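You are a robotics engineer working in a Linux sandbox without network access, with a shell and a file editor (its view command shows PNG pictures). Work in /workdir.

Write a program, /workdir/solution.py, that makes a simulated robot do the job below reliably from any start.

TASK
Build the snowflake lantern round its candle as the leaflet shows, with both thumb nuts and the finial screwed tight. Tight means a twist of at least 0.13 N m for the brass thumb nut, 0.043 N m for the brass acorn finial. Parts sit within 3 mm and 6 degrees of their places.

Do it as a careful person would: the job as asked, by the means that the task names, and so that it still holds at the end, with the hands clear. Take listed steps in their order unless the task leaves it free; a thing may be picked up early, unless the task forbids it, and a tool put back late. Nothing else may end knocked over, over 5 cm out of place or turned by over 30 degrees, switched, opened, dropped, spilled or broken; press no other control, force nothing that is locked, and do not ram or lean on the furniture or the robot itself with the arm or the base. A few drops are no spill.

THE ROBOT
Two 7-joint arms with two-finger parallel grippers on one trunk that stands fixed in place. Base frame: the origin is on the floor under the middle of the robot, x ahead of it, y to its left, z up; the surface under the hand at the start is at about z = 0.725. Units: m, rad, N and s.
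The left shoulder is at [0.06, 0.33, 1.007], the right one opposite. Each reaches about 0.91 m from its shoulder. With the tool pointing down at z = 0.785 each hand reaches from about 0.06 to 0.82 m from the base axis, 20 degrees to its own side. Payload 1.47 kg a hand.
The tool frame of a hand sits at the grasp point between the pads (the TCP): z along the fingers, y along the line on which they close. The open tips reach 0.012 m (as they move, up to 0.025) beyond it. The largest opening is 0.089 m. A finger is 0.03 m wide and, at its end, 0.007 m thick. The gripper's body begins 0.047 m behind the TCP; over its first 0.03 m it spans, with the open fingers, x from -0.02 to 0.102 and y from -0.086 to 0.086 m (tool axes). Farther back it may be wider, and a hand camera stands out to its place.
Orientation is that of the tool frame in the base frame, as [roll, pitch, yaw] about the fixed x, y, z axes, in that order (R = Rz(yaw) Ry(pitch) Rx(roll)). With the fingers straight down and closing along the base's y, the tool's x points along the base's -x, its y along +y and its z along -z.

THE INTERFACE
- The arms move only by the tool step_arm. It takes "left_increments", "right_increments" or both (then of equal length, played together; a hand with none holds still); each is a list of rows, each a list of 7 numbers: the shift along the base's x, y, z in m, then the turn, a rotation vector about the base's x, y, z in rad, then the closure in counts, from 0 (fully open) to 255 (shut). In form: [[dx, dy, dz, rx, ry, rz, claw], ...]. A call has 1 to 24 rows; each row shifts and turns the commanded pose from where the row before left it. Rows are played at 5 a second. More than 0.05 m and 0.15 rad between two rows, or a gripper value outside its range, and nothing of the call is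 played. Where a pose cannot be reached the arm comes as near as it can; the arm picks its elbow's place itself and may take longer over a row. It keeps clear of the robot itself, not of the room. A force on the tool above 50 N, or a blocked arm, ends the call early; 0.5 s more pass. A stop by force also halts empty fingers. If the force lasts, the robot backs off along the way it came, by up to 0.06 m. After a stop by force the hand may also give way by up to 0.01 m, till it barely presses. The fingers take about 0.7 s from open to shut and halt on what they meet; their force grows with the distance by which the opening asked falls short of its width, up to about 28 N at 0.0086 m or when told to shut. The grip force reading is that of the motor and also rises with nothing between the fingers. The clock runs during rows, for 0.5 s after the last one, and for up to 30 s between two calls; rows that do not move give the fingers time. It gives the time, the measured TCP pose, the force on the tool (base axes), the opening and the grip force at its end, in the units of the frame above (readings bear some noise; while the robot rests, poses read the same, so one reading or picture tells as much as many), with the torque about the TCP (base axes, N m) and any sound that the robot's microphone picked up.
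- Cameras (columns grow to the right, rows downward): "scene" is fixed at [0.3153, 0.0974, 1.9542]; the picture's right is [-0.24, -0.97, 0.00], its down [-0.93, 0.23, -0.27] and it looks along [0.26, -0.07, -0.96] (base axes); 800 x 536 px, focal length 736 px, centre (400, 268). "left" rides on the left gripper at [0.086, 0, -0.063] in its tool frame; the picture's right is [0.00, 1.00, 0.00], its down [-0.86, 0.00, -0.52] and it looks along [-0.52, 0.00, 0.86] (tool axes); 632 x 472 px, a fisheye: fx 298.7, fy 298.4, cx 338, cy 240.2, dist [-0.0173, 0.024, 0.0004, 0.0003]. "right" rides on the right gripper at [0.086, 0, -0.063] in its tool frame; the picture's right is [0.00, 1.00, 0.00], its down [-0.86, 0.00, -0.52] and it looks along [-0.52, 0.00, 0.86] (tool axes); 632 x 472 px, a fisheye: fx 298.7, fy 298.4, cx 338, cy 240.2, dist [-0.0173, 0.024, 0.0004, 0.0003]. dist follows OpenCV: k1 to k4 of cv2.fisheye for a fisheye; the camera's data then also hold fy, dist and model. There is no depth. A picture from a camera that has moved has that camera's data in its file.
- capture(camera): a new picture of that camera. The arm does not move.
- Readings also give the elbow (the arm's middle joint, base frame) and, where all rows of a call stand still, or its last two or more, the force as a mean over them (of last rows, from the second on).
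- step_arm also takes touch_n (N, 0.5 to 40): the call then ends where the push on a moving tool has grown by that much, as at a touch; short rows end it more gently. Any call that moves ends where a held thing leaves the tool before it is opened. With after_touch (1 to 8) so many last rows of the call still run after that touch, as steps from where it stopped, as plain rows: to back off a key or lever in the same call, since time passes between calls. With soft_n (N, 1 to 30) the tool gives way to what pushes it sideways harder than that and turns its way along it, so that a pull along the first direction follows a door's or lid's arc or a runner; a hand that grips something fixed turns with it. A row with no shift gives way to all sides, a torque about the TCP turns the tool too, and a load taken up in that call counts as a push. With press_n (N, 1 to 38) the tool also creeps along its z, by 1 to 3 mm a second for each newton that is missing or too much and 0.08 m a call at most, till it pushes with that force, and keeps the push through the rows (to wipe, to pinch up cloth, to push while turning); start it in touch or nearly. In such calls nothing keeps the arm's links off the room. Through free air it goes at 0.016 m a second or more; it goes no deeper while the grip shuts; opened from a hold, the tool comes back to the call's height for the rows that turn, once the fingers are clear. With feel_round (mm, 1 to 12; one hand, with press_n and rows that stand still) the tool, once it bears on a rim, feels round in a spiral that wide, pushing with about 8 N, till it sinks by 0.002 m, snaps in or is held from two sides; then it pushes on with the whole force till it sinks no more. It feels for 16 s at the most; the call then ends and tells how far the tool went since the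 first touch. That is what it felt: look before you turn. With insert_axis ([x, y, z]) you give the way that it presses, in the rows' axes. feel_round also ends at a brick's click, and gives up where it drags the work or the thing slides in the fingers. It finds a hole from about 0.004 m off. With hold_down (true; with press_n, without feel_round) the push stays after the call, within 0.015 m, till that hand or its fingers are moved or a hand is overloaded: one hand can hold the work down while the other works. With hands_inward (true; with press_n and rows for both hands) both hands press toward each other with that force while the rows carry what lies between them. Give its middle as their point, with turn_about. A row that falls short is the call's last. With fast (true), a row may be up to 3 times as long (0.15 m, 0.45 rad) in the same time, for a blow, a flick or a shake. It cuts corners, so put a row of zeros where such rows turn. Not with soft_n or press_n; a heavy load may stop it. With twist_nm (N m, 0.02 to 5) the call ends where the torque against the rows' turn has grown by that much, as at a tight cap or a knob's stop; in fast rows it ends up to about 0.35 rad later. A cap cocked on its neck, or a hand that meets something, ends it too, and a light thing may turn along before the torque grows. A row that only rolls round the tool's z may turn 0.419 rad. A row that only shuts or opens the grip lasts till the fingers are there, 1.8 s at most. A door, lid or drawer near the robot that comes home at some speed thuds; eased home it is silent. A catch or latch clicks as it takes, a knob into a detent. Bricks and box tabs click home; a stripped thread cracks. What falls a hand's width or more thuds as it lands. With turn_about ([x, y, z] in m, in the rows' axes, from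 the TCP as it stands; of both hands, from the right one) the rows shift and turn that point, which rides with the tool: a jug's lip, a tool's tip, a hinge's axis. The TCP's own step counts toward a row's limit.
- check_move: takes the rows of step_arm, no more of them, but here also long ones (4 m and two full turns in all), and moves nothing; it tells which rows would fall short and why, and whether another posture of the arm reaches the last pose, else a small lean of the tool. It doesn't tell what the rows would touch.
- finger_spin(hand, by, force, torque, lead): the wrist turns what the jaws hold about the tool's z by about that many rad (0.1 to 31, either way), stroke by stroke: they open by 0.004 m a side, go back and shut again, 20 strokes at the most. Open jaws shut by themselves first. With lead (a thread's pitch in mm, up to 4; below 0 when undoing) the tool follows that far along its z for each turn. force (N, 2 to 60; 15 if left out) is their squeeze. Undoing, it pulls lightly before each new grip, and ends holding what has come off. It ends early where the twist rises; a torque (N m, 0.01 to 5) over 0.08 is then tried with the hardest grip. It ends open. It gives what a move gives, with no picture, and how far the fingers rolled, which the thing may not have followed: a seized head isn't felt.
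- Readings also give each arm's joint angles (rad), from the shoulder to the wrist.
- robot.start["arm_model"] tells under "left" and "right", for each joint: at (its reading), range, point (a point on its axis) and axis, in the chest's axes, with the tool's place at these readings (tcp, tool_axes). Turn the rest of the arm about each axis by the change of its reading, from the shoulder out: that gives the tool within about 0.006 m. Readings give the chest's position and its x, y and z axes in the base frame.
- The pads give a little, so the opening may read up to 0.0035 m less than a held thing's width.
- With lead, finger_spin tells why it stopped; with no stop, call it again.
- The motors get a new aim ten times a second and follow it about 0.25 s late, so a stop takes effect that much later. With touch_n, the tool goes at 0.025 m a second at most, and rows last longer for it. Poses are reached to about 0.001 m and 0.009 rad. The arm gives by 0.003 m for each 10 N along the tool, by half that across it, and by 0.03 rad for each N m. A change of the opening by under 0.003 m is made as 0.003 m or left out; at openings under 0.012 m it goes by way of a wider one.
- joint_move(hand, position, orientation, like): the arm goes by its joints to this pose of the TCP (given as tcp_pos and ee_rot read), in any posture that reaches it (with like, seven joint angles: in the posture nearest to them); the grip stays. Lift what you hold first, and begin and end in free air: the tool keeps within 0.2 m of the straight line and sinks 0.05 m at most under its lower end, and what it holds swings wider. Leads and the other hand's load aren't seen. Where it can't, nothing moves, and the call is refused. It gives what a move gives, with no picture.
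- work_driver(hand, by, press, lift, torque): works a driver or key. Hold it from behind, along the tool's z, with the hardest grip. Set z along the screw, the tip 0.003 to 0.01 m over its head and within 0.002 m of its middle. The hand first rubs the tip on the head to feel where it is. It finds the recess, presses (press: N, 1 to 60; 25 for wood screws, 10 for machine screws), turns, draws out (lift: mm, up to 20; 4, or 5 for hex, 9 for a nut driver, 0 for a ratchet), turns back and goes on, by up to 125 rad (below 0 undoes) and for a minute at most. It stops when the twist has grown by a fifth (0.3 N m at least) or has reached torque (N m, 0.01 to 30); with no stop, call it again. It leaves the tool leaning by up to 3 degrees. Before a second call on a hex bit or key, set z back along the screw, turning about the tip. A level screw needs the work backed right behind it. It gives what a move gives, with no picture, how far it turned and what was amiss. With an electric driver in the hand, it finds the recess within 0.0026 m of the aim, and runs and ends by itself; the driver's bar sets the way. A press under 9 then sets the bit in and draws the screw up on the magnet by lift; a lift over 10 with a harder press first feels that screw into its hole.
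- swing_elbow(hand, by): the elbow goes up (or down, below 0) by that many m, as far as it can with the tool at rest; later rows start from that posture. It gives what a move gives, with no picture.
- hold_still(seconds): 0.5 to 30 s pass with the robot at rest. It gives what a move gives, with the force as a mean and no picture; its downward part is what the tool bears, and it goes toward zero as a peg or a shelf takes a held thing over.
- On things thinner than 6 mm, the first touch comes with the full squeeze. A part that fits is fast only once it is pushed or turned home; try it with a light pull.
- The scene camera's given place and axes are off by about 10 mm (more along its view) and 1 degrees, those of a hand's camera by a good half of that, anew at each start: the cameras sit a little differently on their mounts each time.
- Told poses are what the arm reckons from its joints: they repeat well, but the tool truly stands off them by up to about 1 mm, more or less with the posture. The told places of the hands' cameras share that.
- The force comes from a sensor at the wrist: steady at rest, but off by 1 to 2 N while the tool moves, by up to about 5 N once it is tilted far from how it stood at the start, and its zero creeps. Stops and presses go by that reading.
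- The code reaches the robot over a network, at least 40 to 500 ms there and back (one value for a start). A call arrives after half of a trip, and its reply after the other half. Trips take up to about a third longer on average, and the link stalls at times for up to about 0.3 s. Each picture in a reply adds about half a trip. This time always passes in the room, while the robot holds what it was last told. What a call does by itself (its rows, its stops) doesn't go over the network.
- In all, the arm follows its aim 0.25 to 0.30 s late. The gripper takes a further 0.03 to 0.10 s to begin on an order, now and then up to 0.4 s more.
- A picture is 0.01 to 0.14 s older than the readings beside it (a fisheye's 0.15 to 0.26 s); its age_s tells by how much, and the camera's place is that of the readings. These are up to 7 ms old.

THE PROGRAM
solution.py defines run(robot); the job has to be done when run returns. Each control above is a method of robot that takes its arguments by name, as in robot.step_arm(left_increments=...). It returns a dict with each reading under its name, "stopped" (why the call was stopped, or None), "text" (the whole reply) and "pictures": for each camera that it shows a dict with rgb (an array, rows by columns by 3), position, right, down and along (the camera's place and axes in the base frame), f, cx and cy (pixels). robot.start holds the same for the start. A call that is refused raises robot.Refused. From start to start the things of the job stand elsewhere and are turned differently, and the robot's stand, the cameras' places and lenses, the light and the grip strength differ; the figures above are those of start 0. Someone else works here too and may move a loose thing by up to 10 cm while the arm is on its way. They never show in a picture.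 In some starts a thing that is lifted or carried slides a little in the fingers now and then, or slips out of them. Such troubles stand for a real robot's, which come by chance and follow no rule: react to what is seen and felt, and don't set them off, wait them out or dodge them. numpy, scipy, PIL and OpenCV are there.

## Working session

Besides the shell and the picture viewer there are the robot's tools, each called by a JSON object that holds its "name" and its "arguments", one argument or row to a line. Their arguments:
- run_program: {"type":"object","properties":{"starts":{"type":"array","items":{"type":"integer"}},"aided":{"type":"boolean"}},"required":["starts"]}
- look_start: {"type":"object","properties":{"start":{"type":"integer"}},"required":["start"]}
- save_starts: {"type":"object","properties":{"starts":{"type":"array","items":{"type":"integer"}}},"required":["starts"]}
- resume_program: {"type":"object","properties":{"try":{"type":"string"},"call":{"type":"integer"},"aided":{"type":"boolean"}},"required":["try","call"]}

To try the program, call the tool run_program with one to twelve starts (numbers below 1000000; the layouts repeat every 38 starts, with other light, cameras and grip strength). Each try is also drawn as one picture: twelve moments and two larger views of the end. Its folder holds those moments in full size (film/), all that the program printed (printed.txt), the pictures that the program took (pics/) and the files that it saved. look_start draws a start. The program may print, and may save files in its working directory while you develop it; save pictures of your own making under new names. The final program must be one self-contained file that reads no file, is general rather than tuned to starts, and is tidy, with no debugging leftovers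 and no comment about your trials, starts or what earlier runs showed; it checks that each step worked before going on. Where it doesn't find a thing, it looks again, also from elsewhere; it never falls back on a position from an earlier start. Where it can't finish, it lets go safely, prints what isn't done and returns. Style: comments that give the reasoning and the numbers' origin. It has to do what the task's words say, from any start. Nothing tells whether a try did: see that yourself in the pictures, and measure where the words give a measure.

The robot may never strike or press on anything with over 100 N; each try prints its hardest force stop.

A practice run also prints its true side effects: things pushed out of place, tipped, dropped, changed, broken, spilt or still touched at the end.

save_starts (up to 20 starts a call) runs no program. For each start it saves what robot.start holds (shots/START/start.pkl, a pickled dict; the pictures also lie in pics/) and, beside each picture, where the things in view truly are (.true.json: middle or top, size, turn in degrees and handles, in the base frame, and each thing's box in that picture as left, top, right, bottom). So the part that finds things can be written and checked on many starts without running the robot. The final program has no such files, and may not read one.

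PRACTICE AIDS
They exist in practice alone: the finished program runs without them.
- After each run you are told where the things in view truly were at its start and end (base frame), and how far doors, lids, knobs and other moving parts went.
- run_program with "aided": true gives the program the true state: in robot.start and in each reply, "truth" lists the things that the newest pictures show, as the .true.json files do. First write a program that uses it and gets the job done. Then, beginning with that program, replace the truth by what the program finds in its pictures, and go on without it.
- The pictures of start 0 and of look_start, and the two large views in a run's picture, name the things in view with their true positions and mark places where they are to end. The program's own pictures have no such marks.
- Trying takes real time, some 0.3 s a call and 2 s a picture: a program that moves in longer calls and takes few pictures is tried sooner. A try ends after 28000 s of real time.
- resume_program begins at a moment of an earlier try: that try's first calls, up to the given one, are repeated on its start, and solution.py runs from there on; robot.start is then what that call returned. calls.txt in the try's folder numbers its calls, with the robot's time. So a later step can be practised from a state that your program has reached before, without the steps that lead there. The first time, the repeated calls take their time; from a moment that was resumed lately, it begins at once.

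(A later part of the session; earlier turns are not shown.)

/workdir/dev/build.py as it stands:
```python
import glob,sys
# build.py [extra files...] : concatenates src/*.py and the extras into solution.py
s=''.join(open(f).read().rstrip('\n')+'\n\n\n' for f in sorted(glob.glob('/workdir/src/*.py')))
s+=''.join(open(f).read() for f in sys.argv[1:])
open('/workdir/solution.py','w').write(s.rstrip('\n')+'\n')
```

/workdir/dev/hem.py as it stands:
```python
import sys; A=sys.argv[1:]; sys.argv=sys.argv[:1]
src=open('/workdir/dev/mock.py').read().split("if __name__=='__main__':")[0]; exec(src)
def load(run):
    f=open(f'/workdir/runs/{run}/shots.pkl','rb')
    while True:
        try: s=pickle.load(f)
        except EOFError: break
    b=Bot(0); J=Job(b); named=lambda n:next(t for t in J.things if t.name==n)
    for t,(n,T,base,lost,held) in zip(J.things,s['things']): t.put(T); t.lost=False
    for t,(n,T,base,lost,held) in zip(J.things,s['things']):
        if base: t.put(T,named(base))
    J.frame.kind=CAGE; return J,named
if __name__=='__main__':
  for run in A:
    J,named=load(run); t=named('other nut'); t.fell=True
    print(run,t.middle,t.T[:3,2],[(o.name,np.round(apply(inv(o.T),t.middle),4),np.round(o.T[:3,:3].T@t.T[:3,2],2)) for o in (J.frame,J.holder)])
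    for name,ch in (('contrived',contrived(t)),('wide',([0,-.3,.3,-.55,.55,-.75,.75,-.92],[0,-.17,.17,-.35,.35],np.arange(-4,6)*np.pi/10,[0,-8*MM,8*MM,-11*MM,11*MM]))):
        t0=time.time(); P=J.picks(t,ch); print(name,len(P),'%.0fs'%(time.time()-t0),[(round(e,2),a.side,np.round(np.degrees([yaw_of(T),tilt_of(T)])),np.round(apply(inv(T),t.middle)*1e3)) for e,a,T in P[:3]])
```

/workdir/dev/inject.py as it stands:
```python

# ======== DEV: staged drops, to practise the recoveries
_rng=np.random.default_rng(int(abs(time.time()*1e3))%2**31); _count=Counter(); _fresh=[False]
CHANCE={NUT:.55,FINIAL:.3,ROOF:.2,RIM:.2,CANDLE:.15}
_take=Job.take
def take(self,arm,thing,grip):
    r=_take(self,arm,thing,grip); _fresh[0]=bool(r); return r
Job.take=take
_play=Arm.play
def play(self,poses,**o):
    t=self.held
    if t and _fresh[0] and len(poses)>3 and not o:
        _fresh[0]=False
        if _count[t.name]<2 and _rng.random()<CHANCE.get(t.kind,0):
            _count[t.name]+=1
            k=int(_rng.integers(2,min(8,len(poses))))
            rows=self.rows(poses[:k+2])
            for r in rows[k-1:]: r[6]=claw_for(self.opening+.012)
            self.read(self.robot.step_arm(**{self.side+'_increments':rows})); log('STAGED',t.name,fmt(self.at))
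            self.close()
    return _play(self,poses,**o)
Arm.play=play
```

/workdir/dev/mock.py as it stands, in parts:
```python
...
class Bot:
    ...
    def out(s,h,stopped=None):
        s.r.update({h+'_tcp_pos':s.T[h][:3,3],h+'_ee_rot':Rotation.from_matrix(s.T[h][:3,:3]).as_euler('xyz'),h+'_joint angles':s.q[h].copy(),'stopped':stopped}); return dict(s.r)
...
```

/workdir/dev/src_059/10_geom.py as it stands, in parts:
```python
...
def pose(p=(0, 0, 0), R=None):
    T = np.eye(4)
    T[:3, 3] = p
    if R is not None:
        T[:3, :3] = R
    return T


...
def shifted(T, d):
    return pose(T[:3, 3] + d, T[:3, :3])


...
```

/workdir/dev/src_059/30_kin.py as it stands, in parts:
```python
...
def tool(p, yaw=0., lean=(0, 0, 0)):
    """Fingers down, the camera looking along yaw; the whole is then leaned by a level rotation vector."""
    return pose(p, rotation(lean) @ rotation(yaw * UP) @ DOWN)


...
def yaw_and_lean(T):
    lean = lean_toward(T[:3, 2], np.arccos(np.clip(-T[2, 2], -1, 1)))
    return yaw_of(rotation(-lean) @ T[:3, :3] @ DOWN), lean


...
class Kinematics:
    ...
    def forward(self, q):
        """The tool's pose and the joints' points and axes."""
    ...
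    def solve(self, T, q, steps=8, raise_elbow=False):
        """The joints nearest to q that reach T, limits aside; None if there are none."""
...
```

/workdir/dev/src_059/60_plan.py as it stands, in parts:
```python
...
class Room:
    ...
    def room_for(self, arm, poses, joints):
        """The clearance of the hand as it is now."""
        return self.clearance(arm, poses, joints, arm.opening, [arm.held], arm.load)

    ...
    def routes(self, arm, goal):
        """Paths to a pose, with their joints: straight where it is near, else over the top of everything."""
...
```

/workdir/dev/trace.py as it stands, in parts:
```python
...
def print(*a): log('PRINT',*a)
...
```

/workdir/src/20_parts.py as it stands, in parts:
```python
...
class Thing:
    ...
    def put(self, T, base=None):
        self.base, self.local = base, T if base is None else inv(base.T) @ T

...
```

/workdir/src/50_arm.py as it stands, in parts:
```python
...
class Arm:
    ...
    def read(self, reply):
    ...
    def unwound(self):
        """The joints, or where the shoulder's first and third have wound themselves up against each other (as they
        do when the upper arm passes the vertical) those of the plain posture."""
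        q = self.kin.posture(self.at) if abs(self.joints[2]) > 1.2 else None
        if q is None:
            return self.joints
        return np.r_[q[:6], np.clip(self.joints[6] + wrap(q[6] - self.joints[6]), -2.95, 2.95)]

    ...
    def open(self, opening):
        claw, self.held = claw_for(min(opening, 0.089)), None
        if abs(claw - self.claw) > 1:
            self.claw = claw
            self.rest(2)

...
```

{"name": "resume_program", "arguments": {
  "try": "059_start211",
  "call": 688,
  "aided": true
}}

```text
start 211: the program ran to its end; ended at 1854 s after 201 calls; force stops 0; side effects: none; picture: runs/060_start211/film.png
truly, at the start (base frame, m): red lantern frame middle [0.555, -0.173, 0.81], turned -156.0 degrees; cream church candle middle [0.717, -0.29, 0.772], turned -87.0 degrees; snowflake pane middle [0.46, 0.079, 0.793], turned -111.0 degrees; snowflake pane middle [0.505, 0.062, 0.793], turned -111.0 degrees; snowflake pane middle [0.546, 0.047, 0.793], turned -111.0 degrees; snowflake pane middle [0.591, 0.03, 0.793], turned -111.0 degrees; red top rim middle [0.672, -0.411, 0.731], turned 84.0 degrees; green lantern roof middle [0.673, 0.298, 0.761], turned -62.0 degrees; brass thumb nut middle [0.695, -0.539, 0.732], turned -176.0 degrees; brass thumb nut middle [0.382, -0.275, 0.732], turned -161.0 degrees; brass acorn finial middle [0.887, 0.128, 0.737], turned 125.0 degrees; pane holder middle [0.526, 0.054, 0.739], turned -111.0 degrees
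truly, at the end (base frame, m): red lantern frame middle [0.554, -0.174, 0.81], turned -156.0 degrees; cream church candle middle [0.554, -0.174, 0.785], turned 163.0 degrees; snowflake pane middle [0.502, -0.197, 0.807], turned -66.0 degrees; snowflake pane middle [0.531, -0.122, 0.807], turned -156.0 degrees; snowflake pane middle [0.576, -0.226, 0.807], turned -156.0 degrees; snowflake pane middle [0.605, -0.152, 0.807], turned 114.0 degrees; red top rim middle [0.554, -0.173, 0.877], turned 24.0 degrees; green lantern roof middle [0.673, 0.298, 0.761], turned -62.0 degrees; brass thumb nut middle [0.582, -0.1, 0.89], turned 23.0 degrees; brass thumb nut middle [0.526, -0.248, 0.89], turned 174.0 degrees; brass acorn finial middle [0.887, 0.128, 0.737], turned 125.0 degrees; pane holder middle [0.53, 0.062, 0.739], turned -111.0 degrees; snowflake lantern leaflet middle [0.876, -0.166, 0.858], turned -87.0 degrees
```

```bash
cd /workdir && grep -h "True holder\|see [0-9.]* holder" runs/059_start211/log.txt runs/060_start211/log.txt | sed -E 's/.* (c[0-9]+) .*holder <([0-9.]+) ([0-9.]+).*/\1 \2 \3/' | awk '{k=sprintf("%.3f %.3f",$2,$3); if (($2-a)^2+($3-b)^2>9e-6) print; a=$2; b=$3}'; grep "PRINT\|STOP\|take \|put_down" runs/060_start211/log.txt | cut -c1-130 | head -24; cp -r src dev/src_061; python dev/build.py dev/trace.py dev/inject.py
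```

```text
c31 0.5252 0.0552
c845 0.5296 0.0624
1404.8 c724   take left other nut <0.4891 -0.0259 0.7559 y64.9 t0.0>
1439.2 c738    STOP in row 5 (left hand): the held thing left the tool; the comman [0.4887, -0.0254, 0.7972] [0.1, -0.3, -0.7] [0.
1439.2 c738  PRINT Setback: the other nut slipped out of the fingers
1488.9 c768   take left other nut <0.4850 -0.0242 0.7559 y68.0 t0.0>
1514.3 c774   = take False op 0.0432 
1514.3 c774   take left other nut <0.4861 -0.0272 0.7559 y79.0 t0.0>
1527.0 c778   = take False op 0.0432 
1527.0 c778   take left other nut <0.4821 -0.0256 0.7559 y69.6 t0.0>
1553.0 c792   = take True op 0.0140 
1553.0 c792   put_down left <0.4559 -0.0479 0.7559 y-110.4 t0.0>
1567.0 c798     STOP in row 10 (left hand): the force on the tool changed by as muc [0.4564, -0.0476, 0.7563] [-0.1, -0.4, 0.0] [0
1569.8 c800   take left other nut <0.4568 -0.0560 0.7568 y-146.7 t31.5>
1575.4 c805   = take False op 0.0383 
1575.4 c805   take left other nut <0.4424 -0.0723 0.7558 y161.0 t17.2>
1594.9 c816    STOP in row 6 (left hand): the held thing left the tool; the comman [0.4293, -0.067, 0.7992] [-0.1, -0.4, -0.6] [0.
1594.9 c816  PRINT Setback: the other nut slipped out of the fingers
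1645.9 c845   take right other nut <0.4008 -0.0528 0.7534 y-80.9 t0.0>
1677.9 c861   = take True op 0.0208 
1693.7 c872     STOP in row 8 (right hand): the force on the tool changed by as muc [0.5271, -0.2454, 0.9219] [-0.3, 0.7, 0.9] [-0
```

{"name": "run_program", "arguments": {
  "starts": [215,216,217,218,219,220,221,222,223,224],
  "aided": true
}}

```text
start 215: the program ran to its end; ended at 1685 s after 836 calls; force stops 0; side effects: none; picture: runs/061_start215/film.png
truly, at the start (base frame, m): red lantern frame middle [0.528, -0.025, 0.81], turned -80.0 degrees; cream church candle middle [0.559, -0.254, 0.772], turned -122.0 degrees; snowflake pane middle [0.571, 0.178, 0.793], turned -90.0 degrees; snowflake pane middle [0.619, 0.178, 0.793], turned -90.0 degrees; snowflake pane middle [0.663, 0.177, 0.793], turned -90.0 degrees; snowflake pane middle [0.711, 0.177, 0.793], turned -90.0 degrees; red top rim middle [0.721, -0.389, 0.731], turned 171.0 degrees; green lantern roof middle [0.681, 0.418, 0.761], turned -15.0 degrees; brass thumb nut middle [0.651, 0.074, 0.732], turned -47.0 degrees; brass thumb nut middle [0.57, -0.157, 0.732], turned -102.0 degrees; brass acorn finial middle [0.46, 0.28, 0.737], turned 175.0 degrees; pane holder middle [0.641, 0.177, 0.739], turned -90.0 degrees
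truly, at the end (base frame, m):

start 216: the program ran to its end; ended at 1704 s after 613 calls; force stops 0; side effects: none; picture: runs/061_start216/film.png
truly, at the start (base frame, m): red lantern frame middle [0.427, 0.013, 0.81], turned -76.0 degrees; cream church candle middle [0.592, -0.047, 0.772], turned 150.0 degrees; snowflake pane middle [0.563, 0.239, 0.793], turned -98.0 degrees; snowflake pane middle [0.61, 0.232, 0.793], turned -98.0 degrees; snowflake pane middle [0.654, 0.225, 0.793], turned -98.0 degrees; snowflake pane middle [0.701, 0.219, 0.793], turned -98.0 degrees; red top rim middle [0.823, -0.279, 0.731], turned 3.0 degrees; green lantern roof middle [0.615, 0.398, 0.761], turned -42.0 degrees; brass thumb nut middle [0.702, -0.029, 0.732], turned 1.0 degrees; brass thumb nut middle [0.62, -0.108, 0.732], turned 174.0 degrees; brass acorn finial middle [0.464, 0.236, 0.737], turned -156.0 degrees
truly, at the end (base frame, m): red lantern frame middle [0.428, 0.012, 0.81], turned -76.0 degrees; cream church candle middle [0.428, 0.012, 0.785], turned -44.0 degrees; snowflake pane middle [0.415, 0.067, 0.807], turned 14.0 degrees; snowflake pane middle [0.374, -0.002, 0.807], turned -76.0 degrees; snowflake pane middle [0.482, 0.025, 0.807], turned -76.0 degrees; snowflake pane middle [0.442, -0.042, 0.807], turned 14.0 degrees; red top rim middle [0.428, 0.011, 0.877], turned -76.0 degrees; green lantern roof middle [0.615, 0.398, 0.761], turned -42.0 degrees; brass thumb nut middle [0.496, -0.028, 0.89], turned -5.0 degrees; brass thumb nut middle [0.359, 0.053, 0.89], turned 23.0 degrees; brass acorn finial middle [0.464, 0.236, 0.737], turned -156.0 degrees

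start 217: the program ran to its end; ended at 1717 s after 700 calls; force stops 0; side effects: none; picture: runs/061_start217/film.png
truly, at the start (base frame, m): red lantern frame middle [0.462, 0.001, 0.81], turned -155.0 degrees; cream church candle middle [0.648, -0.204, 0.772], turned 117.0 degrees; snowflake pane middle [0.574, 0.183, 0.793], turned -90.0 degrees; snowflake pane middle [0.622, 0.183, 0.793], turned -90.0 degrees; snowflake pane middle [0.666, 0.182, 0.793], turned -90.0 degrees; snowflake pane middle [0.714, 0.182, 0.793], turned -90.0 degrees; red top rim middle [0.707, -0.404, 0.731], turned 75.0 degrees; green lantern roof middle [0.69, 0.341, 0.761], turned -1.0 degrees; brass thumb nut middle [0.708, -0.049, 0.732], turned 71.0 degrees; brass thumb nut middle [0.383, -0.138, 0.732], turned 155.0 degrees; brass acorn finial middle [0.424, 0.154, 0.737], turned -165.0 degrees; pane holder middle [0.644, 0.182, 0.739], turned -90.0 degrees
truly, at the end (base frame, m): red lantern frame middle [0.462, 0.001, 0.81], turned -156.0 degrees; cream church candle middle [0.462, 0.001, 0.785], turned -58.0 degrees; snowflake pane middle [0.439, 0.052, 0.807], turned 24.0 degrees; snowflake pane middle [0.411, -0.021, 0.807], turned -66.0 degrees; snowflake pane middle [0.514, 0.024, 0.807], turned -66.0 degrees; snowflake pane middle [0.484, -0.05, 0.807], turned 24.0 degrees; red top rim middle [0.461, 0.001, 0.877], turned 24.0 degrees; green lantern roof middle [0.461, 0.001, 0.911], turned -65.0 degrees; brass thumb nut middle [0.49, 0.075, 0.89], turned -64.0 degrees; brass thumb nut middle [0.433, -0.073, 0.89], turned -12.0 degrees; brass acorn finial middle [0.461, 0.001, 0.955], turned -102.0 degrees

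start 218: the program ran to its end; ended at 1863 s after 776 calls; force stops 0; side effects: lantern finial was dropped, not set down; lantern candle was dropped, not set down; lantern roof was dropped, not set down; picture: runs/061_start218/film.png
truly, at the start (base frame, m): red lantern frame middle [0.6, 0.03, 0.81], turned -111.0 degrees; cream church candle middle [0.496, -0.146, 0.772], turned 166.0 degrees; snowflake pane middle [0.46, 0.28, 0.793], turned -111.0 degrees; snowflake pane middle [0.505, 0.263, 0.793], turned -111.0 degrees; snowflake pane middle [0.546, 0.248, 0.793], turned -111.0 degrees; snowflake pane middle [0.591, 0.231, 0.793], turned -111.0 degrees; red top rim middle [0.711, -0.352, 0.731], turned -68.0 degrees; green lantern roof middle [0.809, 0.406, 0.761], turned -75.0 degrees; brass thumb nut middle [0.754, -0.104, 0.732], turned 83.0 degrees; brass thumb nut middle [0.58, -0.156, 0.732], turned -57.0 degrees; brass acorn finial middle [0.732, 0.174, 0.737], turned -150.0 degrees; pane holder middle [0.526, 0.255, 0.739], turned -111.0 degrees
truly, at the end (base frame, m): red lantern frame middle [0.599, 0.03, 0.81], turned -112.0 degrees; snowflake pane middle [0.548, 0.051, 0.807], turned -112.0 degrees; red top rim middle [0.6, 0.03, 0.877], turned -112.0 degrees; green lantern roof middle [0.6, 0.031, 0.911], turned 69.0 degrees; brass thumb nut middle [0.631, -0.042, 0.89], turned 152.0 degrees; brass thumb nut middle [0.568, 0.103, 0.89], turned 78.0 degrees; brass acorn finial middle [0.6, 0.031, 0.955], turned -62.0 degrees

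start 219: the program ran to its end; ended at 1740 s after 753 calls; force stops 0; side effects: none; picture: runs/061_start219/film.png
truly, at the start (base frame, m): red lantern frame middle [0.705, -0.123, 0.81], turned 92.0 degrees; cream church candle middle [0.521, -0.053, 0.772], turned 160.0 degrees; snowflake pane middle [0.562, 0.066, 0.793], turned -82.0 degrees; snowflake pane middle [0.61, 0.073, 0.793], turned -82.0 degrees; snowflake pane middle [0.653, 0.079, 0.793], turned -82.0 degrees; snowflake pane middle [0.7, 0.086, 0.793], turned -82.0 degrees; red top rim middle [0.688, -0.454, 0.731], turned 26.0 degrees; green lantern roof middle [0.839, 0.243, 0.761], turned 145.0 degrees; brass thumb nut middle [0.593, -0.247, 0.732], turned -177.0 degrees; brass thumb nut middle [0.492, -0.315, 0.732], turned -8.0 degrees; brass acorn finial middle [0.68, 0.277, 0.737], turned 30.0 degrees
truly, at the end (base frame, m): red lantern frame middle [0.417, -0.121, 0.81], turned 93.0 degrees; cream church candle middle [0.418, -0.121, 0.785], turned 37.0 degrees; snowflake pane middle [0.414, -0.065, 0.807], turned 3.0 degrees; snowflake pane middle [0.361, -0.124, 0.807], turned -87.0 degrees; snowflake pane middle [0.474, -0.118, 0.807], turned -87.0 degrees; snowflake pane middle [0.421, -0.177, 0.807], turned 3.0 degrees; red top rim middle [0.418, -0.122, 0.877], turned 94.0 degrees; green lantern roof middle [0.839, 0.243, 0.761], turned 145.0 degrees; brass thumb nut middle [0.477, -0.175, 0.89], turned 56.0 degrees; brass thumb nut middle [0.492, -0.315, 0.732], turned -8.0 degrees; brass acorn finial middle [0.68, 0.277, 0.737], turned 30.0 degrees

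start 220: the program ran to its end; ended at 1601 s after 617 calls; force stops 0; side effects: none; picture: runs/061_start220/film.png
truly, at the start (base frame, m): red lantern frame middle [0.507, -0.183, 0.81], turned 75.0 degrees; cream church candle middle [0.558, -0.353, 0.772], turned 34.0 degrees; snowflake pane middle [0.567, 0.046, 0.793], turned -100.0 degrees; snowflake pane middle [0.614, 0.037, 0.793], turned -100.0 degrees; snowflake pane middle [0.658, 0.03, 0.793], turned -100.0 degrees; snowflake pane middle [0.705, 0.022, 0.793], turned -100.0 degrees; red top rim middle [0.721, -0.486, 0.731], turned 2.0 degrees; green lantern roof middle [0.705, 0.262, 0.761], turned -49.0 degrees; brass thumb nut middle [0.702, -0.084, 0.732], turned -177.0 degrees; brass thumb nut middle [0.694, -0.246, 0.732], turned -15.0 degrees; brass acorn finial middle [0.483, 0.004, 0.737], turned -154.0 degrees
truly, at the end (base frame, m): red lantern frame middle [0.507, -0.182, 0.81], turned 76.0 degrees; cream church candle middle [0.507, -0.182, 0.785], turned -127.0 degrees; snowflake pane middle [0.493, -0.237, 0.807], turned 166.0 degrees; snowflake pane middle [0.562, -0.196, 0.807], turned -104.0 degrees; snowflake pane middle [0.521, -0.128, 0.807], turned -14.0 degrees; snowflake pane middle [0.453, -0.169, 0.807], turned -105.0 degrees; red top rim middle [0.508, -0.183, 0.877], turned -104.0 degrees; green lantern roof middle [0.508, -0.183, 0.911], turned -14.0 degrees; brass thumb nut middle [0.547, -0.25, 0.89], turned 112.0 degrees; brass thumb nut middle [0.467, -0.114, 0.89], turned -97.0 degrees; brass acorn finial middle [0.508, -0.183, 0.955], turned 64.0 degrees

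start 221: the program ran to its end; ended at 2845 s after 1571 calls; force stops 0; side effects: none; picture: runs/061_start221/film.png
truly, at the start (base frame, m): red lantern frame middle [0.516, -0.094, 0.81], turned -160.0 degrees; cream church candle middle [0.454, -0.352, 0.772], turned 123.0 degrees; snowflake pane middle [0.584, 0.121, 0.793], turned -99.0 degrees; snowflake pane middle [0.632, 0.113, 0.793], turned -99.0 degrees; snowflake pane middle [0.675, 0.106, 0.793], turned -99.0 degrees; snowflake pane middle [0.722, 0.098, 0.793], turned -99.0 degrees; red top rim middle [0.731, -0.37, 0.731], turned -123.0 degrees; green lantern roof middle [0.49, 0.316, 0.761], turned 74.0 degrees; brass thumb nut middle [0.589, -0.243, 0.732], turned -100.0 degrees; brass thumb nut middle [0.653, -0.148, 0.732], turned 21.0 degrees; brass acorn finial middle [0.694, 0.298, 0.737], turned 52.0 degrees
truly, at the end (base frame, m): red lantern frame middle [0.515, -0.093, 0.81], turned -160.0 degrees; red top rim middle [0.516, -0.092, 0.877], turned 20.0 degrees; green lantern roof middle [0.517, -0.093, 0.911], turned 110.0 degrees; brass thumb nut middle [0.482, -0.164, 0.89], turned 79.0 degrees; brass thumb nut middle [0.549, -0.021, 0.89], turned -105.0 degrees; brass acorn finial middle [0.583, 0.114, 0.764], turned -91.0 degrees

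start 222: the program ran to its end; ended at 1497 s after 659 calls; force stops 0; side effects: none; picture: runs/061_start222/film.png
truly, at the start (base frame, m): red lantern frame middle [0.561, 0.012, 0.81], turned -86.0 degrees; cream church candle middle [0.66, -0.175, 0.772], turned 139.0 degrees; snowflake pane middle [0.467, 0.238, 0.793], turned -95.0 degrees; snowflake pane middle [0.515, 0.234, 0.793], turned -95.0 degrees; snowflake pane middle [0.558, 0.229, 0.793], turned -95.0 degrees; snowflake pane middle [0.606, 0.225, 0.793], turned -95.0 degrees; red top rim middle [0.758, -0.327, 0.731], turned -93.0 degrees; green lantern roof middle [0.624, 0.472, 0.761], turned 89.0 degrees; brass thumb nut middle [0.74, -0.133, 0.732], turned 111.0 degrees; brass thumb nut middle [0.392, -0.236, 0.732], turned 100.0 degrees; brass acorn finial middle [0.554, 0.349, 0.737], turned -3.0 degrees; pane holder middle [0.536, 0.232, 0.739], turned -95.0 degrees
truly, at the end (base frame, m): red lantern frame middle [0.561, 0.011, 0.81], turned -86.0 degrees; snowflake pane middle [0.505, 0.007, 0.807], turned -86.0 degrees; red top rim middle [0.56, 0.011, 0.877], turned -86.0 degrees; green lantern roof middle [0.56, 0.011, 0.911], turned -175.0 degrees; brass thumb nut middle [0.501, 0.063, 0.89], turned -64.0 degrees; brass thumb nut middle [0.621, -0.041, 0.89], turned 68.0 degrees; brass acorn finial middle [0.56, 0.011, 0.955], turned 82.0 degrees

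start 223: the program ran to its end; ended at 1412 s after 667 calls; force stops 0; side effects: none; picture: runs/061_start223/film.png
truly, at the start (base frame, m): red lantern frame middle [0.521, -0.078, 0.81], turned 96.0 degrees; cream church candle middle [0.687, -0.254, 0.772], turned -16.0 degrees; snowflake pane middle [0.49, 0.116, 0.793], turned -75.0 degrees; snowflake pane middle [0.537, 0.128, 0.793], turned -75.0 degrees; snowflake pane middle [0.579, 0.14, 0.793], turned -75.0 degrees; snowflake pane middle [0.625, 0.152, 0.793], turned -75.0 degrees; red top rim middle [0.655, -0.424, 0.731], turned 12.0 degrees; green lantern roof middle [0.73, 0.415, 0.761], turned -43.0 degrees; brass thumb nut middle [0.65, -0.117, 0.732], turned -146.0 degrees; brass thumb nut middle [0.67, -0.037, 0.732], turned 114.0 degrees; brass acorn finial middle [0.728, 0.269, 0.737], turned 23.0 degrees
truly, at the end (base frame, m): red lantern frame middle [0.519, -0.074, 0.81], turned 95.0 degrees; cream church candle middle [0.52, -0.074, 0.785], turned -108.0 degrees; snowflake pane middle [0.524, -0.13, 0.807], turned -175.0 degrees; snowflake pane middle [0.576, -0.07, 0.807], turned -85.0 degrees; snowflake pane middle [0.515, -0.019, 0.807], turned 5.0 degrees; snowflake pane middle [0.464, -0.08, 0.807], turned -85.0 degrees; red top rim middle [0.519, -0.076, 0.877], turned 95.0 degrees; green lantern roof middle [0.73, 0.415, 0.761], turned -43.0 degrees; brass thumb nut middle [0.458, -0.024, 0.894], turned -127.0 degrees; brass thumb nut middle [0.58, -0.125, 0.89], turned 61.0 degrees; brass acorn finial middle [0.728, 0.269, 0.737], turned 23.0 degrees; pane holder middle [0.558, 0.134, 0.739], turned -75.0 degrees; snowflake lantern leaflet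 middle [0.87, 0.012, 0.858], turned -88.0 degrees

start 224: the program ran to its end; ended at 2271 s after 1002 calls; force stops 0; side effects: lantern rim was dropped, not set down; lantern finial was dropped, not set down; picture: runs/061_start224/film.png
truly, at the start (base frame, m): red lantern frame middle [0.711, -0.073, 0.81], turned 5.0 degrees; cream church candle middle [0.793, -0.252, 0.772], turned 175.0 degrees; snowflake pane middle [0.557, 0.123, 0.793], turned -89.0 degrees; snowflake pane middle [0.605, 0.123, 0.793], turned -89.0 degrees; snowflake pane middle [0.648, 0.124, 0.793], turned -89.0 degrees; snowflake pane middle [0.696, 0.125, 0.793], turned -89.0 degrees; red top rim middle [0.57, -0.273, 0.731], turned -1.0 degrees; green lantern roof middle [0.673, 0.295, 0.761], turned -171.0 degrees; brass thumb nut middle [0.542, -0.065, 0.732], turned 103.0 degrees; brass thumb nut middle [0.744, -0.193, 0.732], turned 169.0 degrees; brass acorn finial middle [0.766, 0.206, 0.737], turned 151.0 degrees; pane holder middle [0.627, 0.124, 0.739], turned -89.0 degrees
truly, at the end (base frame, m): red lantern frame middle [0.46, -0.073, 0.81], turned 5.0 degrees; cream church candle middle [0.461, -0.073, 0.785], turned 65.0 degrees; snowflake pane middle [0.456, -0.017, 0.807], turned -175.0 degrees; snowflake pane middle [0.405, -0.079, 0.807], turned 95.0 degrees; snowflake pane middle [0.516, -0.069, 0.807], turned 95.0 degrees; snowflake pane middle [0.466, -0.129, 0.807], turned -175.0 degrees; red top rim middle [0.46, -0.073, 0.877], turned 4.0 degrees; green lantern roof middle [0.46, -0.073, 0.911], turned -176.0 degrees; brass thumb nut middle [0.41, -0.134, 0.89], turned -60.0 degrees; brass thumb nut middle [0.511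, -0.012, 0.89], turned 156.0 degrees; brass acorn finial middle [0.46, -0.073, 0.955], turned -105.0 degrees
```

```bash
cd /workdir && for s in 215 216 219 221 223; do echo "== $s"; grep "PRINT\|STAGED" runs/061_start$s/log.txt | grep -v "slipped out" | cut -c1-130 | awk '{$1=""; k=$0; sub(/^ c[0-9]+ +/,"",k); if (k!=p) print; p=k}' | tail -7; done; grep "STAGED" runs/061_start218/log.txt runs/061_start224/log.txt | awk '{print $4,$5}' | cut -c1-14 | tr '\n' ';'
```

```text
== 215
 c362 STAGED nut <0.6500 0.0746 0.9592 y66.7 t0.1>
 c408 STAGED nut <0.6494 0.0558 0.9598 y50.9 t0.5>
 c454 STAGED other nut <0.5919 -0.0692 0.9595 y-79.8 t0.3>
 c496 STAGED other nut <0.5914 -0.0700 0.9371 y-79.5 t0.1>
 c592 PRINT Setback: the nut is upside down
 c610 PRINT Setback: no way to bring the other nut to its place
 c836 PRINT Not built in: nut, other nut, roof, finial
== 216
 c321 STAGED nut <0.5982 -0.0938 0.9603 y-53.6 t0.3>
 c369 STAGED other nut <0.6460 0.0066 0.9602 y23.8 t0.4>
 c463 STAGED nut <0.6416 -0.1201 0.7943 y48.2 t18.7>
 c609 PRINT Not done: the nut is on its stud, but does not screw down tight
 c613 PRINT Not screwed tight: nut
 c613 PRINT Not built in: roof, finial
== 219
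 c465 STAGED rim <0.7110 -0.5045 0.9606 y25.7 t0.2>
 c511 STAGED rim <0.6852 -0.4784 0.9617 y30.3 t0.3>
 c591 STAGED nut <0.5460 -0.2174 0.9600 y114.5 t0.4>
 c636 STAGED nut <0.6037 -0.2577 0.9268 y127.2 t0.2>
 c749 PRINT Not done: the nut is on its stud, but does not screw down tight
 c753 PRINT Not screwed tight: nut
 c753 PRINT Not built in: other nut, roof, finial
== 221
 c280 STAGED other nut <0.5876 -0.2430 0.9588 y8.9 t0.2>
 c350 STAGED nut <0.4778 0.0386 0.9606 y14.2 t0.1>
 c434 STAGED other nut <0.6110 -0.2855 0.7972 y-14.7 t21.9>
 c525 PRINT Setback: the other nut is upside down
 c685 STAGED finial <0.6113 0.2149 1.0124 y54.5 t0.3>
 c767 PRINT Setback: the finial has not been found
 c1571 PRINT Not built in: finial
== 223
 c366 STAGED other nut <0.6290 -0.1835 0.9634 y-17.5 t0.4>
 c438 STAGED other nut <0.5709 -0.2437 0.9622 y-39.2 t0.2>
 c504 PRINT Setback: the other nut is upside down
 c643 PRINT Setback: no free way for the left arm
 c667 PRINT Not screwed tight: other nut
 c667 PRINT Not built in: roof, finial
STAGED candle;STAGED nut;roof <0.6765;finial <0.6360;finial <0.4519;STAGED candle;STAGED rim;STAGED rim;other nut;other nut;roof <0.6732;finial <0.6516;
```

```bash
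cd /workdir && for s in 216 219; do echo "== $s"; n=$(grep -n " set_on_stud" runs/061_start$s/log.txt | tail -1 | cut -d: -f1); sed -n "$((n-3)),+19p" runs/061_start$s/log.txt | grep -v "wind_back\| look " | sed "s/'hand': '[a-z]*', //; s/'time_s': [0-9.]*, //" | cut -c1-190; done
```

```text
== 216
1223.1 c537    = see_in_hand None grasp [0.4, 0.0, 28.0] tilt 0.5  ttilt 180 err [-0.7, 0.9, -0.2] yaw 6.7 
1223.1 c537    = see 0.0007 frame <0.4281 0.0118 0.7250 y104.1 t0.0> ttilt 0 err [0.1, -0.2, -6.0] yaw 0.1 
1223.1 c537   = bring <0.0560 0.0560 0.1580 y0.0 t0.0>  
1223.1 c537   set_on_stud right <0.0560 0.0560 0.1580 y0.0 t0.0>
1232.8 c543    = hover True <0.3595 0.0528 0.9261 y-75.8 t0.1> 
1234.4 c544    = weigh 0.1300  
1238.8 c545    = lower False (0.0150)<0.3596 0.0536 0.9120 y-75.8 t0.1>[ 0.4 -0.2  0. ] foot 0.8840 
1242.1 c547    = weigh 0.1100  
1243.8 c549    = see_in_hand None grasp [0.4, 0.0, 28.0] tilt 0.2  ttilt 180 err [-0.1, 0.1, 0.7] yaw 6.7 
1243.8 c549    = see 0.0006 frame <0.4287 0.0116 0.7250 y104.1 t0.0> ttilt 0 err [0.7, -0.4, -6.0] yaw 0.1 
1247.3 c551    = hover True <0.3609 0.0526 0.9261 y-75.8 t0.1> 
1248.9 c552    = weigh 0.0300  
1250.8 c553     STOP in row 5 (right hand): the force on the tool changed by as muc [0.3607, 0.0525, 0.9228] [0.4, -0.1, 0.4] [0.04, 0.06, 0.02] {}
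1250.8 c553    = lower True (0.0150)<0.3607 0.0525 0.9228 y-75.8 t0.1>[ 0.4 -0.1  0.4] foot 0.8948 
1253.4 c554    PUSHED {'press_n': 5} foot 0.8865
1255.1 c555   screw
1319.5 c563    SPIN {'by': 15, 'lead': 1.0, 'torque': 0.2} {'stopped': None, 'fingers rolled': 14.992, 'strokes': 6} [0.3608, 0.0526, 0.9172] [0.07, 0.06, 0.01] [0.478, 0.124, 0.442, 2.054, 
== 219
1285.5 c686    = see_in_hand None grasp [-0.2, 0.0, 28.9] tilt 0.2  ttilt 180 err [0.2, 0.5, -0.3] yaw 41.7 
1285.5 c686    = see 0.0007 frame <0.4172 -0.1215 0.7250 y93.5 t0.0> ttilt 0 err [0.2, -0.5, -6.0] yaw 0.5 
1285.5 c686   = bring <-0.0560 -0.0560 0.1580 y0.0 t0.0>  
1285.5 c686   set_on_stud right <-0.0560 -0.0560 0.1580 y0.0 t0.0>
1291.2 c690    = hover True <0.4769 -0.1739 0.9270 y48.5 t0.3> 
1292.5 c691    = weigh 0.2100  
1294.9 c692     STOP in row 8 (right hand): the force on the tool changed by as muc [0.477, -0.1736, 0.9231] [-0.4, -0.6, 0.1] [0.06, 0.01, 0.0] {}
1294.9 c692    = lower True (0.0150)<0.4770 -0.1736 0.9231 y48.5 t0.3>[-0.4 -0.6  0.1] foot 0.8942 
1297.3 c693    PUSHED {'press_n': 5} foot 0.8905
1298.7 c694   screw
1357.9 c701    SPIN {'by': 15, 'lead': 1.0, 'torque': 0.2} {'stopped': None, 'fingers rolled': 14.992, 'strokes': 6} [0.4754, -0.1735, 0.9183] [0.05, 0.02, 0.0] [0.204, -0.035, 0.15, 2.229, 
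1418.0 c707    SPIN {'by': 15, 'lead': 1.0, 'torque': 0.2} {'stopped': None, 'fingers rolled': 14.992, 'strokes': 6} [0.4753, -0.1734, 0.9146] [0.07, -0.03, 0.0] [0.185, -0.03, 0.178, 2.234,
1474.5 c710    SPIN {'by': 15, 'lead': 1.0, 'torque': 0.2} {'stopped': None, 'fingers rolled': 14.992, 'strokes': 6} [0.4761, -0.1744, 0.9129] [0.0, 0.0, 0.0] [0.185, -0.016, 0.175, 2.222, 0
1514.0 c717    SPIN {'by': 8, 'lead': 0.1, 'torque': 0.16} {'stopped': None, 'fingers rolled': 7.994, 'strokes': 4} [0.4757, -0.1734, 0.912] [0.03, 0.02, 0.0] [0.185, -0.017, 0.175, 2.227, 0
1552.6 c724    SPIN {'by': 8, 'lead': 0.1, 'torque': 0.16} {'stopped': None, 'fingers rolled': 7.994, 'strokes': 4} [0.4778, -0.174, 0.9118] [0.0, 0.04, 0.0] [0.183, -0.007, 0.173, 2.213, 0.
```

```bash
cd /workdir && n=$(grep -n " set_on_stud" runs/061_start223/log.txt | tail -1 | cut -d: -f1); sed -n "$((n-3)),+42p" runs/061_start223/log.txt | sed "s/'hand': '[a-z]*', //; s/'time_s': [0-9.]*, //" | cut -c1-250
```

```text
1280.2 c622    = see_in_hand None grasp [0.2, -0.0, 28.2] tilt 0.1  ttilt 1 err [-0.7, -0.4, 1.5] yaw 16.4 
1280.2 c622    = see 0.0018 frame <0.5206 -0.0795 0.7250 y95.9 t0.0> ttilt 0 err [-1.4, -0.5, -6.0] yaw -0.1 
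1280.2 c622   = bring <0.0560 0.0560 0.1580 y0.0 t0.0>  
1280.2 c622   set_on_stud left <0.0560 0.0560 0.1580 y0.0 t0.0>
1288.3 c628    = hover True <0.4595 -0.0298 0.9269 y-129.0 t0.2> 
1289.8 c629    = weigh 0.3900  
1292.5 c630     STOP in row 10 (left hand): the force on the tool changed by as muc [0.4594, -0.0289, 0.9185] [0.1, 0.3, 0.5] [-0.08, -0.02, 0.02] {}
1292.5 c630    = lower True (0.0150)<0.4594 -0.0289 0.9185 y-129.0 t0.2>[0.1 0.3 0.5] foot 0.8903 
1294.9 c631    PUSHED {'press_n': 5} foot 0.8903
1296.7 c632   screw
1302.1 c633    = wind_back None [0.71, 0.27, 0.03, 1.85, -0.02, 1.02, 1.43] 
1377.4 c639    SPIN {'by': 15, 'lead': 1.0, 'torque': 0.2} {'stopped': None, 'fingers rolled': 14.992, 'strokes': 10} [0.4579, -0.024, 0.9156] [-0.09, -0.02, 0.0] [-0.384, 0.967, 1.538, 1.791, -0.979, 1.424, -3.067]
1380.2 c641    park right
1381.3 c642    swing_elbow {'by': 0.22405154899055946}
1382.6 c643    swing_elbow {'by': 0.22405154899055946}
1382.6 c643  PRINT Setback: no free way for the left arm
1382.6 c643  draw_back
1382.6 c643  screw
1382.6 c643   park right
1383.8 c644   swing_elbow {'by': 0.22405154899055946}
1385.0 c645   swing_elbow {'by': 0.22405154899055946}
1385.0 c645  PRINT Setback: no free way for the left arm
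1385.0 c645  draw_back
1385.0 c645  screw
1385.0 c645   park right
1386.2 c646   swing_elbow {'by': 0.22405154899055946}
1387.5 c647   swing_elbow {'by': 0.22405154899055946}
1387.5 c647  PRINT Setback: no free way for the left arm
1387.5 c647  draw_back
1387.5 c647  screw
1387.5 c647   park right
1388.7 c648   swing_elbow {'by': 0.22405154899055946}
1389.9 c649   swing_elbow {'by': 0.22405154899055946}
1389.9 c649  PRINT Setback: no free way for the left arm
1389.9 c649  draw_back
1389.9 c649  screw
1389.9 c649   park right
1391.1 c650   swing_elbow {'by': 0.22405154899055946}
1392.3 c651   swing_elbow {'by': 0.22405154899055946}
1392.3 c651  PRINT Setback: no free way for the left arm
1392.3 c651  draw_back
1392.3 c651  screw
1392.3 c651   park right
```

```bash
cd /workdir && python - <<'EOF'
import sys; sys.argv=['x']
exec(open('/workdir/dev/hem.py').read().split("if __name__=='__main__':\n  for run")[0])
J,named=load('061_start223'); a=J.arms[0]; b=a.robot
t=named('other nut'); t.put(J.frame.T@pose((.056,.056,.158)),J.frame)
q=np.array([-0.384, 0.967, 1.538, 1.791, -0.979, 1.424, -3.067]); T=a.kin.forward(q)[0]; print(T[:3,3])
T=shifted(T,np.array([0.4579,-0.024,0.9556])-T[:3,3]); q=a.kin.solve(T,q); b.T['left']=T; b.q['left']=q; b.r['left_opening']=.029; a.read(b.out('left'))
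goal=tool((0.4595,-0.0298,0.959),np.radians(-129+180)); print(np.degrees(yaw_and_lean(T)[0]),a.unwound())
for path,joints in J.routes(a,goal):
    ends = np.min([[np.linalg.norm(T[:3, 3] - E[:3, 3]) for T in path] for E in (a.at, goal)], 0)
    print(len(path),joints[-1].round(2),(J.room_for(a, path, joints) / np.minimum(0.03, 0.004 + ends / 4)).min().round(2))
trail=np.linspace(a.joints,a.unwound(),20); P=[a.kin.forward(q)[0] for q in trail]; print(J.room_for(a,P,trail).round(3))
EOF
sed -n 638,645p runs/061_start223/calls.txt | tr '\n' ';'; echo; grep -h "SPIN" runs/05[79]_*/log.txt runs/061_*/log.txt | grep "'by': 15" | sed -E "s/.*'strokes': ([0-9]+).*/\1/" | sort -n | uniq -c | tr '\n' ';'
```

```text
[ 0.458 -0.024  0.916]
-73.10347461929086 [ 0.727  0.221  0.     1.797  0.001  1.129 -2.95 ]
[0.033 0.01  0.    0.    0.    0.    0.    0.    0.    0.    0.    0.    0.    0.    0.    0.    0.    0.002 0.013 0.033]
638 1308.3 s step_arm;639 1377.4 s finger_spin;640 1379.0 s step_arm;641 1380.2 s step_arm;642 1381.3 s swing_elbow;643 1382.6 s swing_elbow;644 1383.8 s swing_elbow;645 1385.0 s swing_elbow;
     10 0;      2 4;     69 5;    158 6;      1 8;      2 10;
```

```bash
cd /workdir && awk '/c592 /,/c640 /' runs/061_start215/log.txt | grep -v " look \| park \|swing_el\|draw_back" | cut -c1-170 | head -16; grep "enter.*nut" runs/061_start215/log.txt | tail -2 | cut -c1-150; python dev/hem.py 061_start215 | cut -c1-330
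```

```text
 983.0 c592  PRINT Setback: the nut is upside down
 984.4 c593  put_back right
 984.4 c593   put_down right <0.4906 -0.2400 0.7531 y10.1 t0.1>
 989.0 c596    = see_in_hand None grasp [-0.1, 0.0, 13.9] tilt 0.3  ttilt 180 err [-1.1, 0.1, -0.2] yaw -19.5 
 994.2 c598     STOP in row 11 (right hand): the force on the tool changed by as mu [0.4901, -0.2396, 0.7525] [-0.2, 0.6, 0.0] [-0.09, -0.03, -0.03] {}
 994.2 c598    = lower True (0.0160)<0.4901 -0.2396 0.7525 y10.0 t0.1>[-0.2  0.6  0. ] foot 0.7386 
 996.8 c600  build_in other nut
 996.8 c600   inspect other nut
1034.5 c610    = enter True other nut <0.5667 -0.1042 0.7250 y0.0 t0.0> 
1034.5 c610  PRINT Setback: no way to bring the other nut to its place
1034.5 c610  survey
1088.8 c635   = enter True frame <0.5264 -0.0246 0.7250 y100.0 t0.0> 
1088.8 c635   = enter True leaflet <0.8960 0.0120 0.7250 y5.0 t0.0> 
1088.8 c635   = enter True holder <0.6406 0.1786 0.7250 y89.8 t0.0> 
1088.8 c635   = enter True roof <0.6800 0.4197 0.7250 y-14.8 t0.0> 
1088.8 c635   = enter True finial <0.4404 0.2830 0.7348 y-6.1 t85.3> 
1605.3 c822   = enter True other nut <0.4913 -0.2399 0.7250 y0.0 t0.0> cpu 3
1654.4 c834    = enter True other nut <0.5671 -0.1041 0.7250 y0.0 t0.0> 
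061_start215 [ 0.568 -0.104  0.732] [0. 0. 1.] [('frame', array([-0.085, -0.026,  0.007]), array([0., 0., 1.])), ('holder', array([-0.282,  0.072,  0.007]), array([0., 0., 1.]))]
contrived 0 17s []
wide 2 111s [(np.float64(2.45), 'right', array([-78.,  17.]), array([-9.,  0., 27.])), (np.float64(3.39), 'right', array([-78.,  17.]), array([-9.,  0., 27.]))]
```

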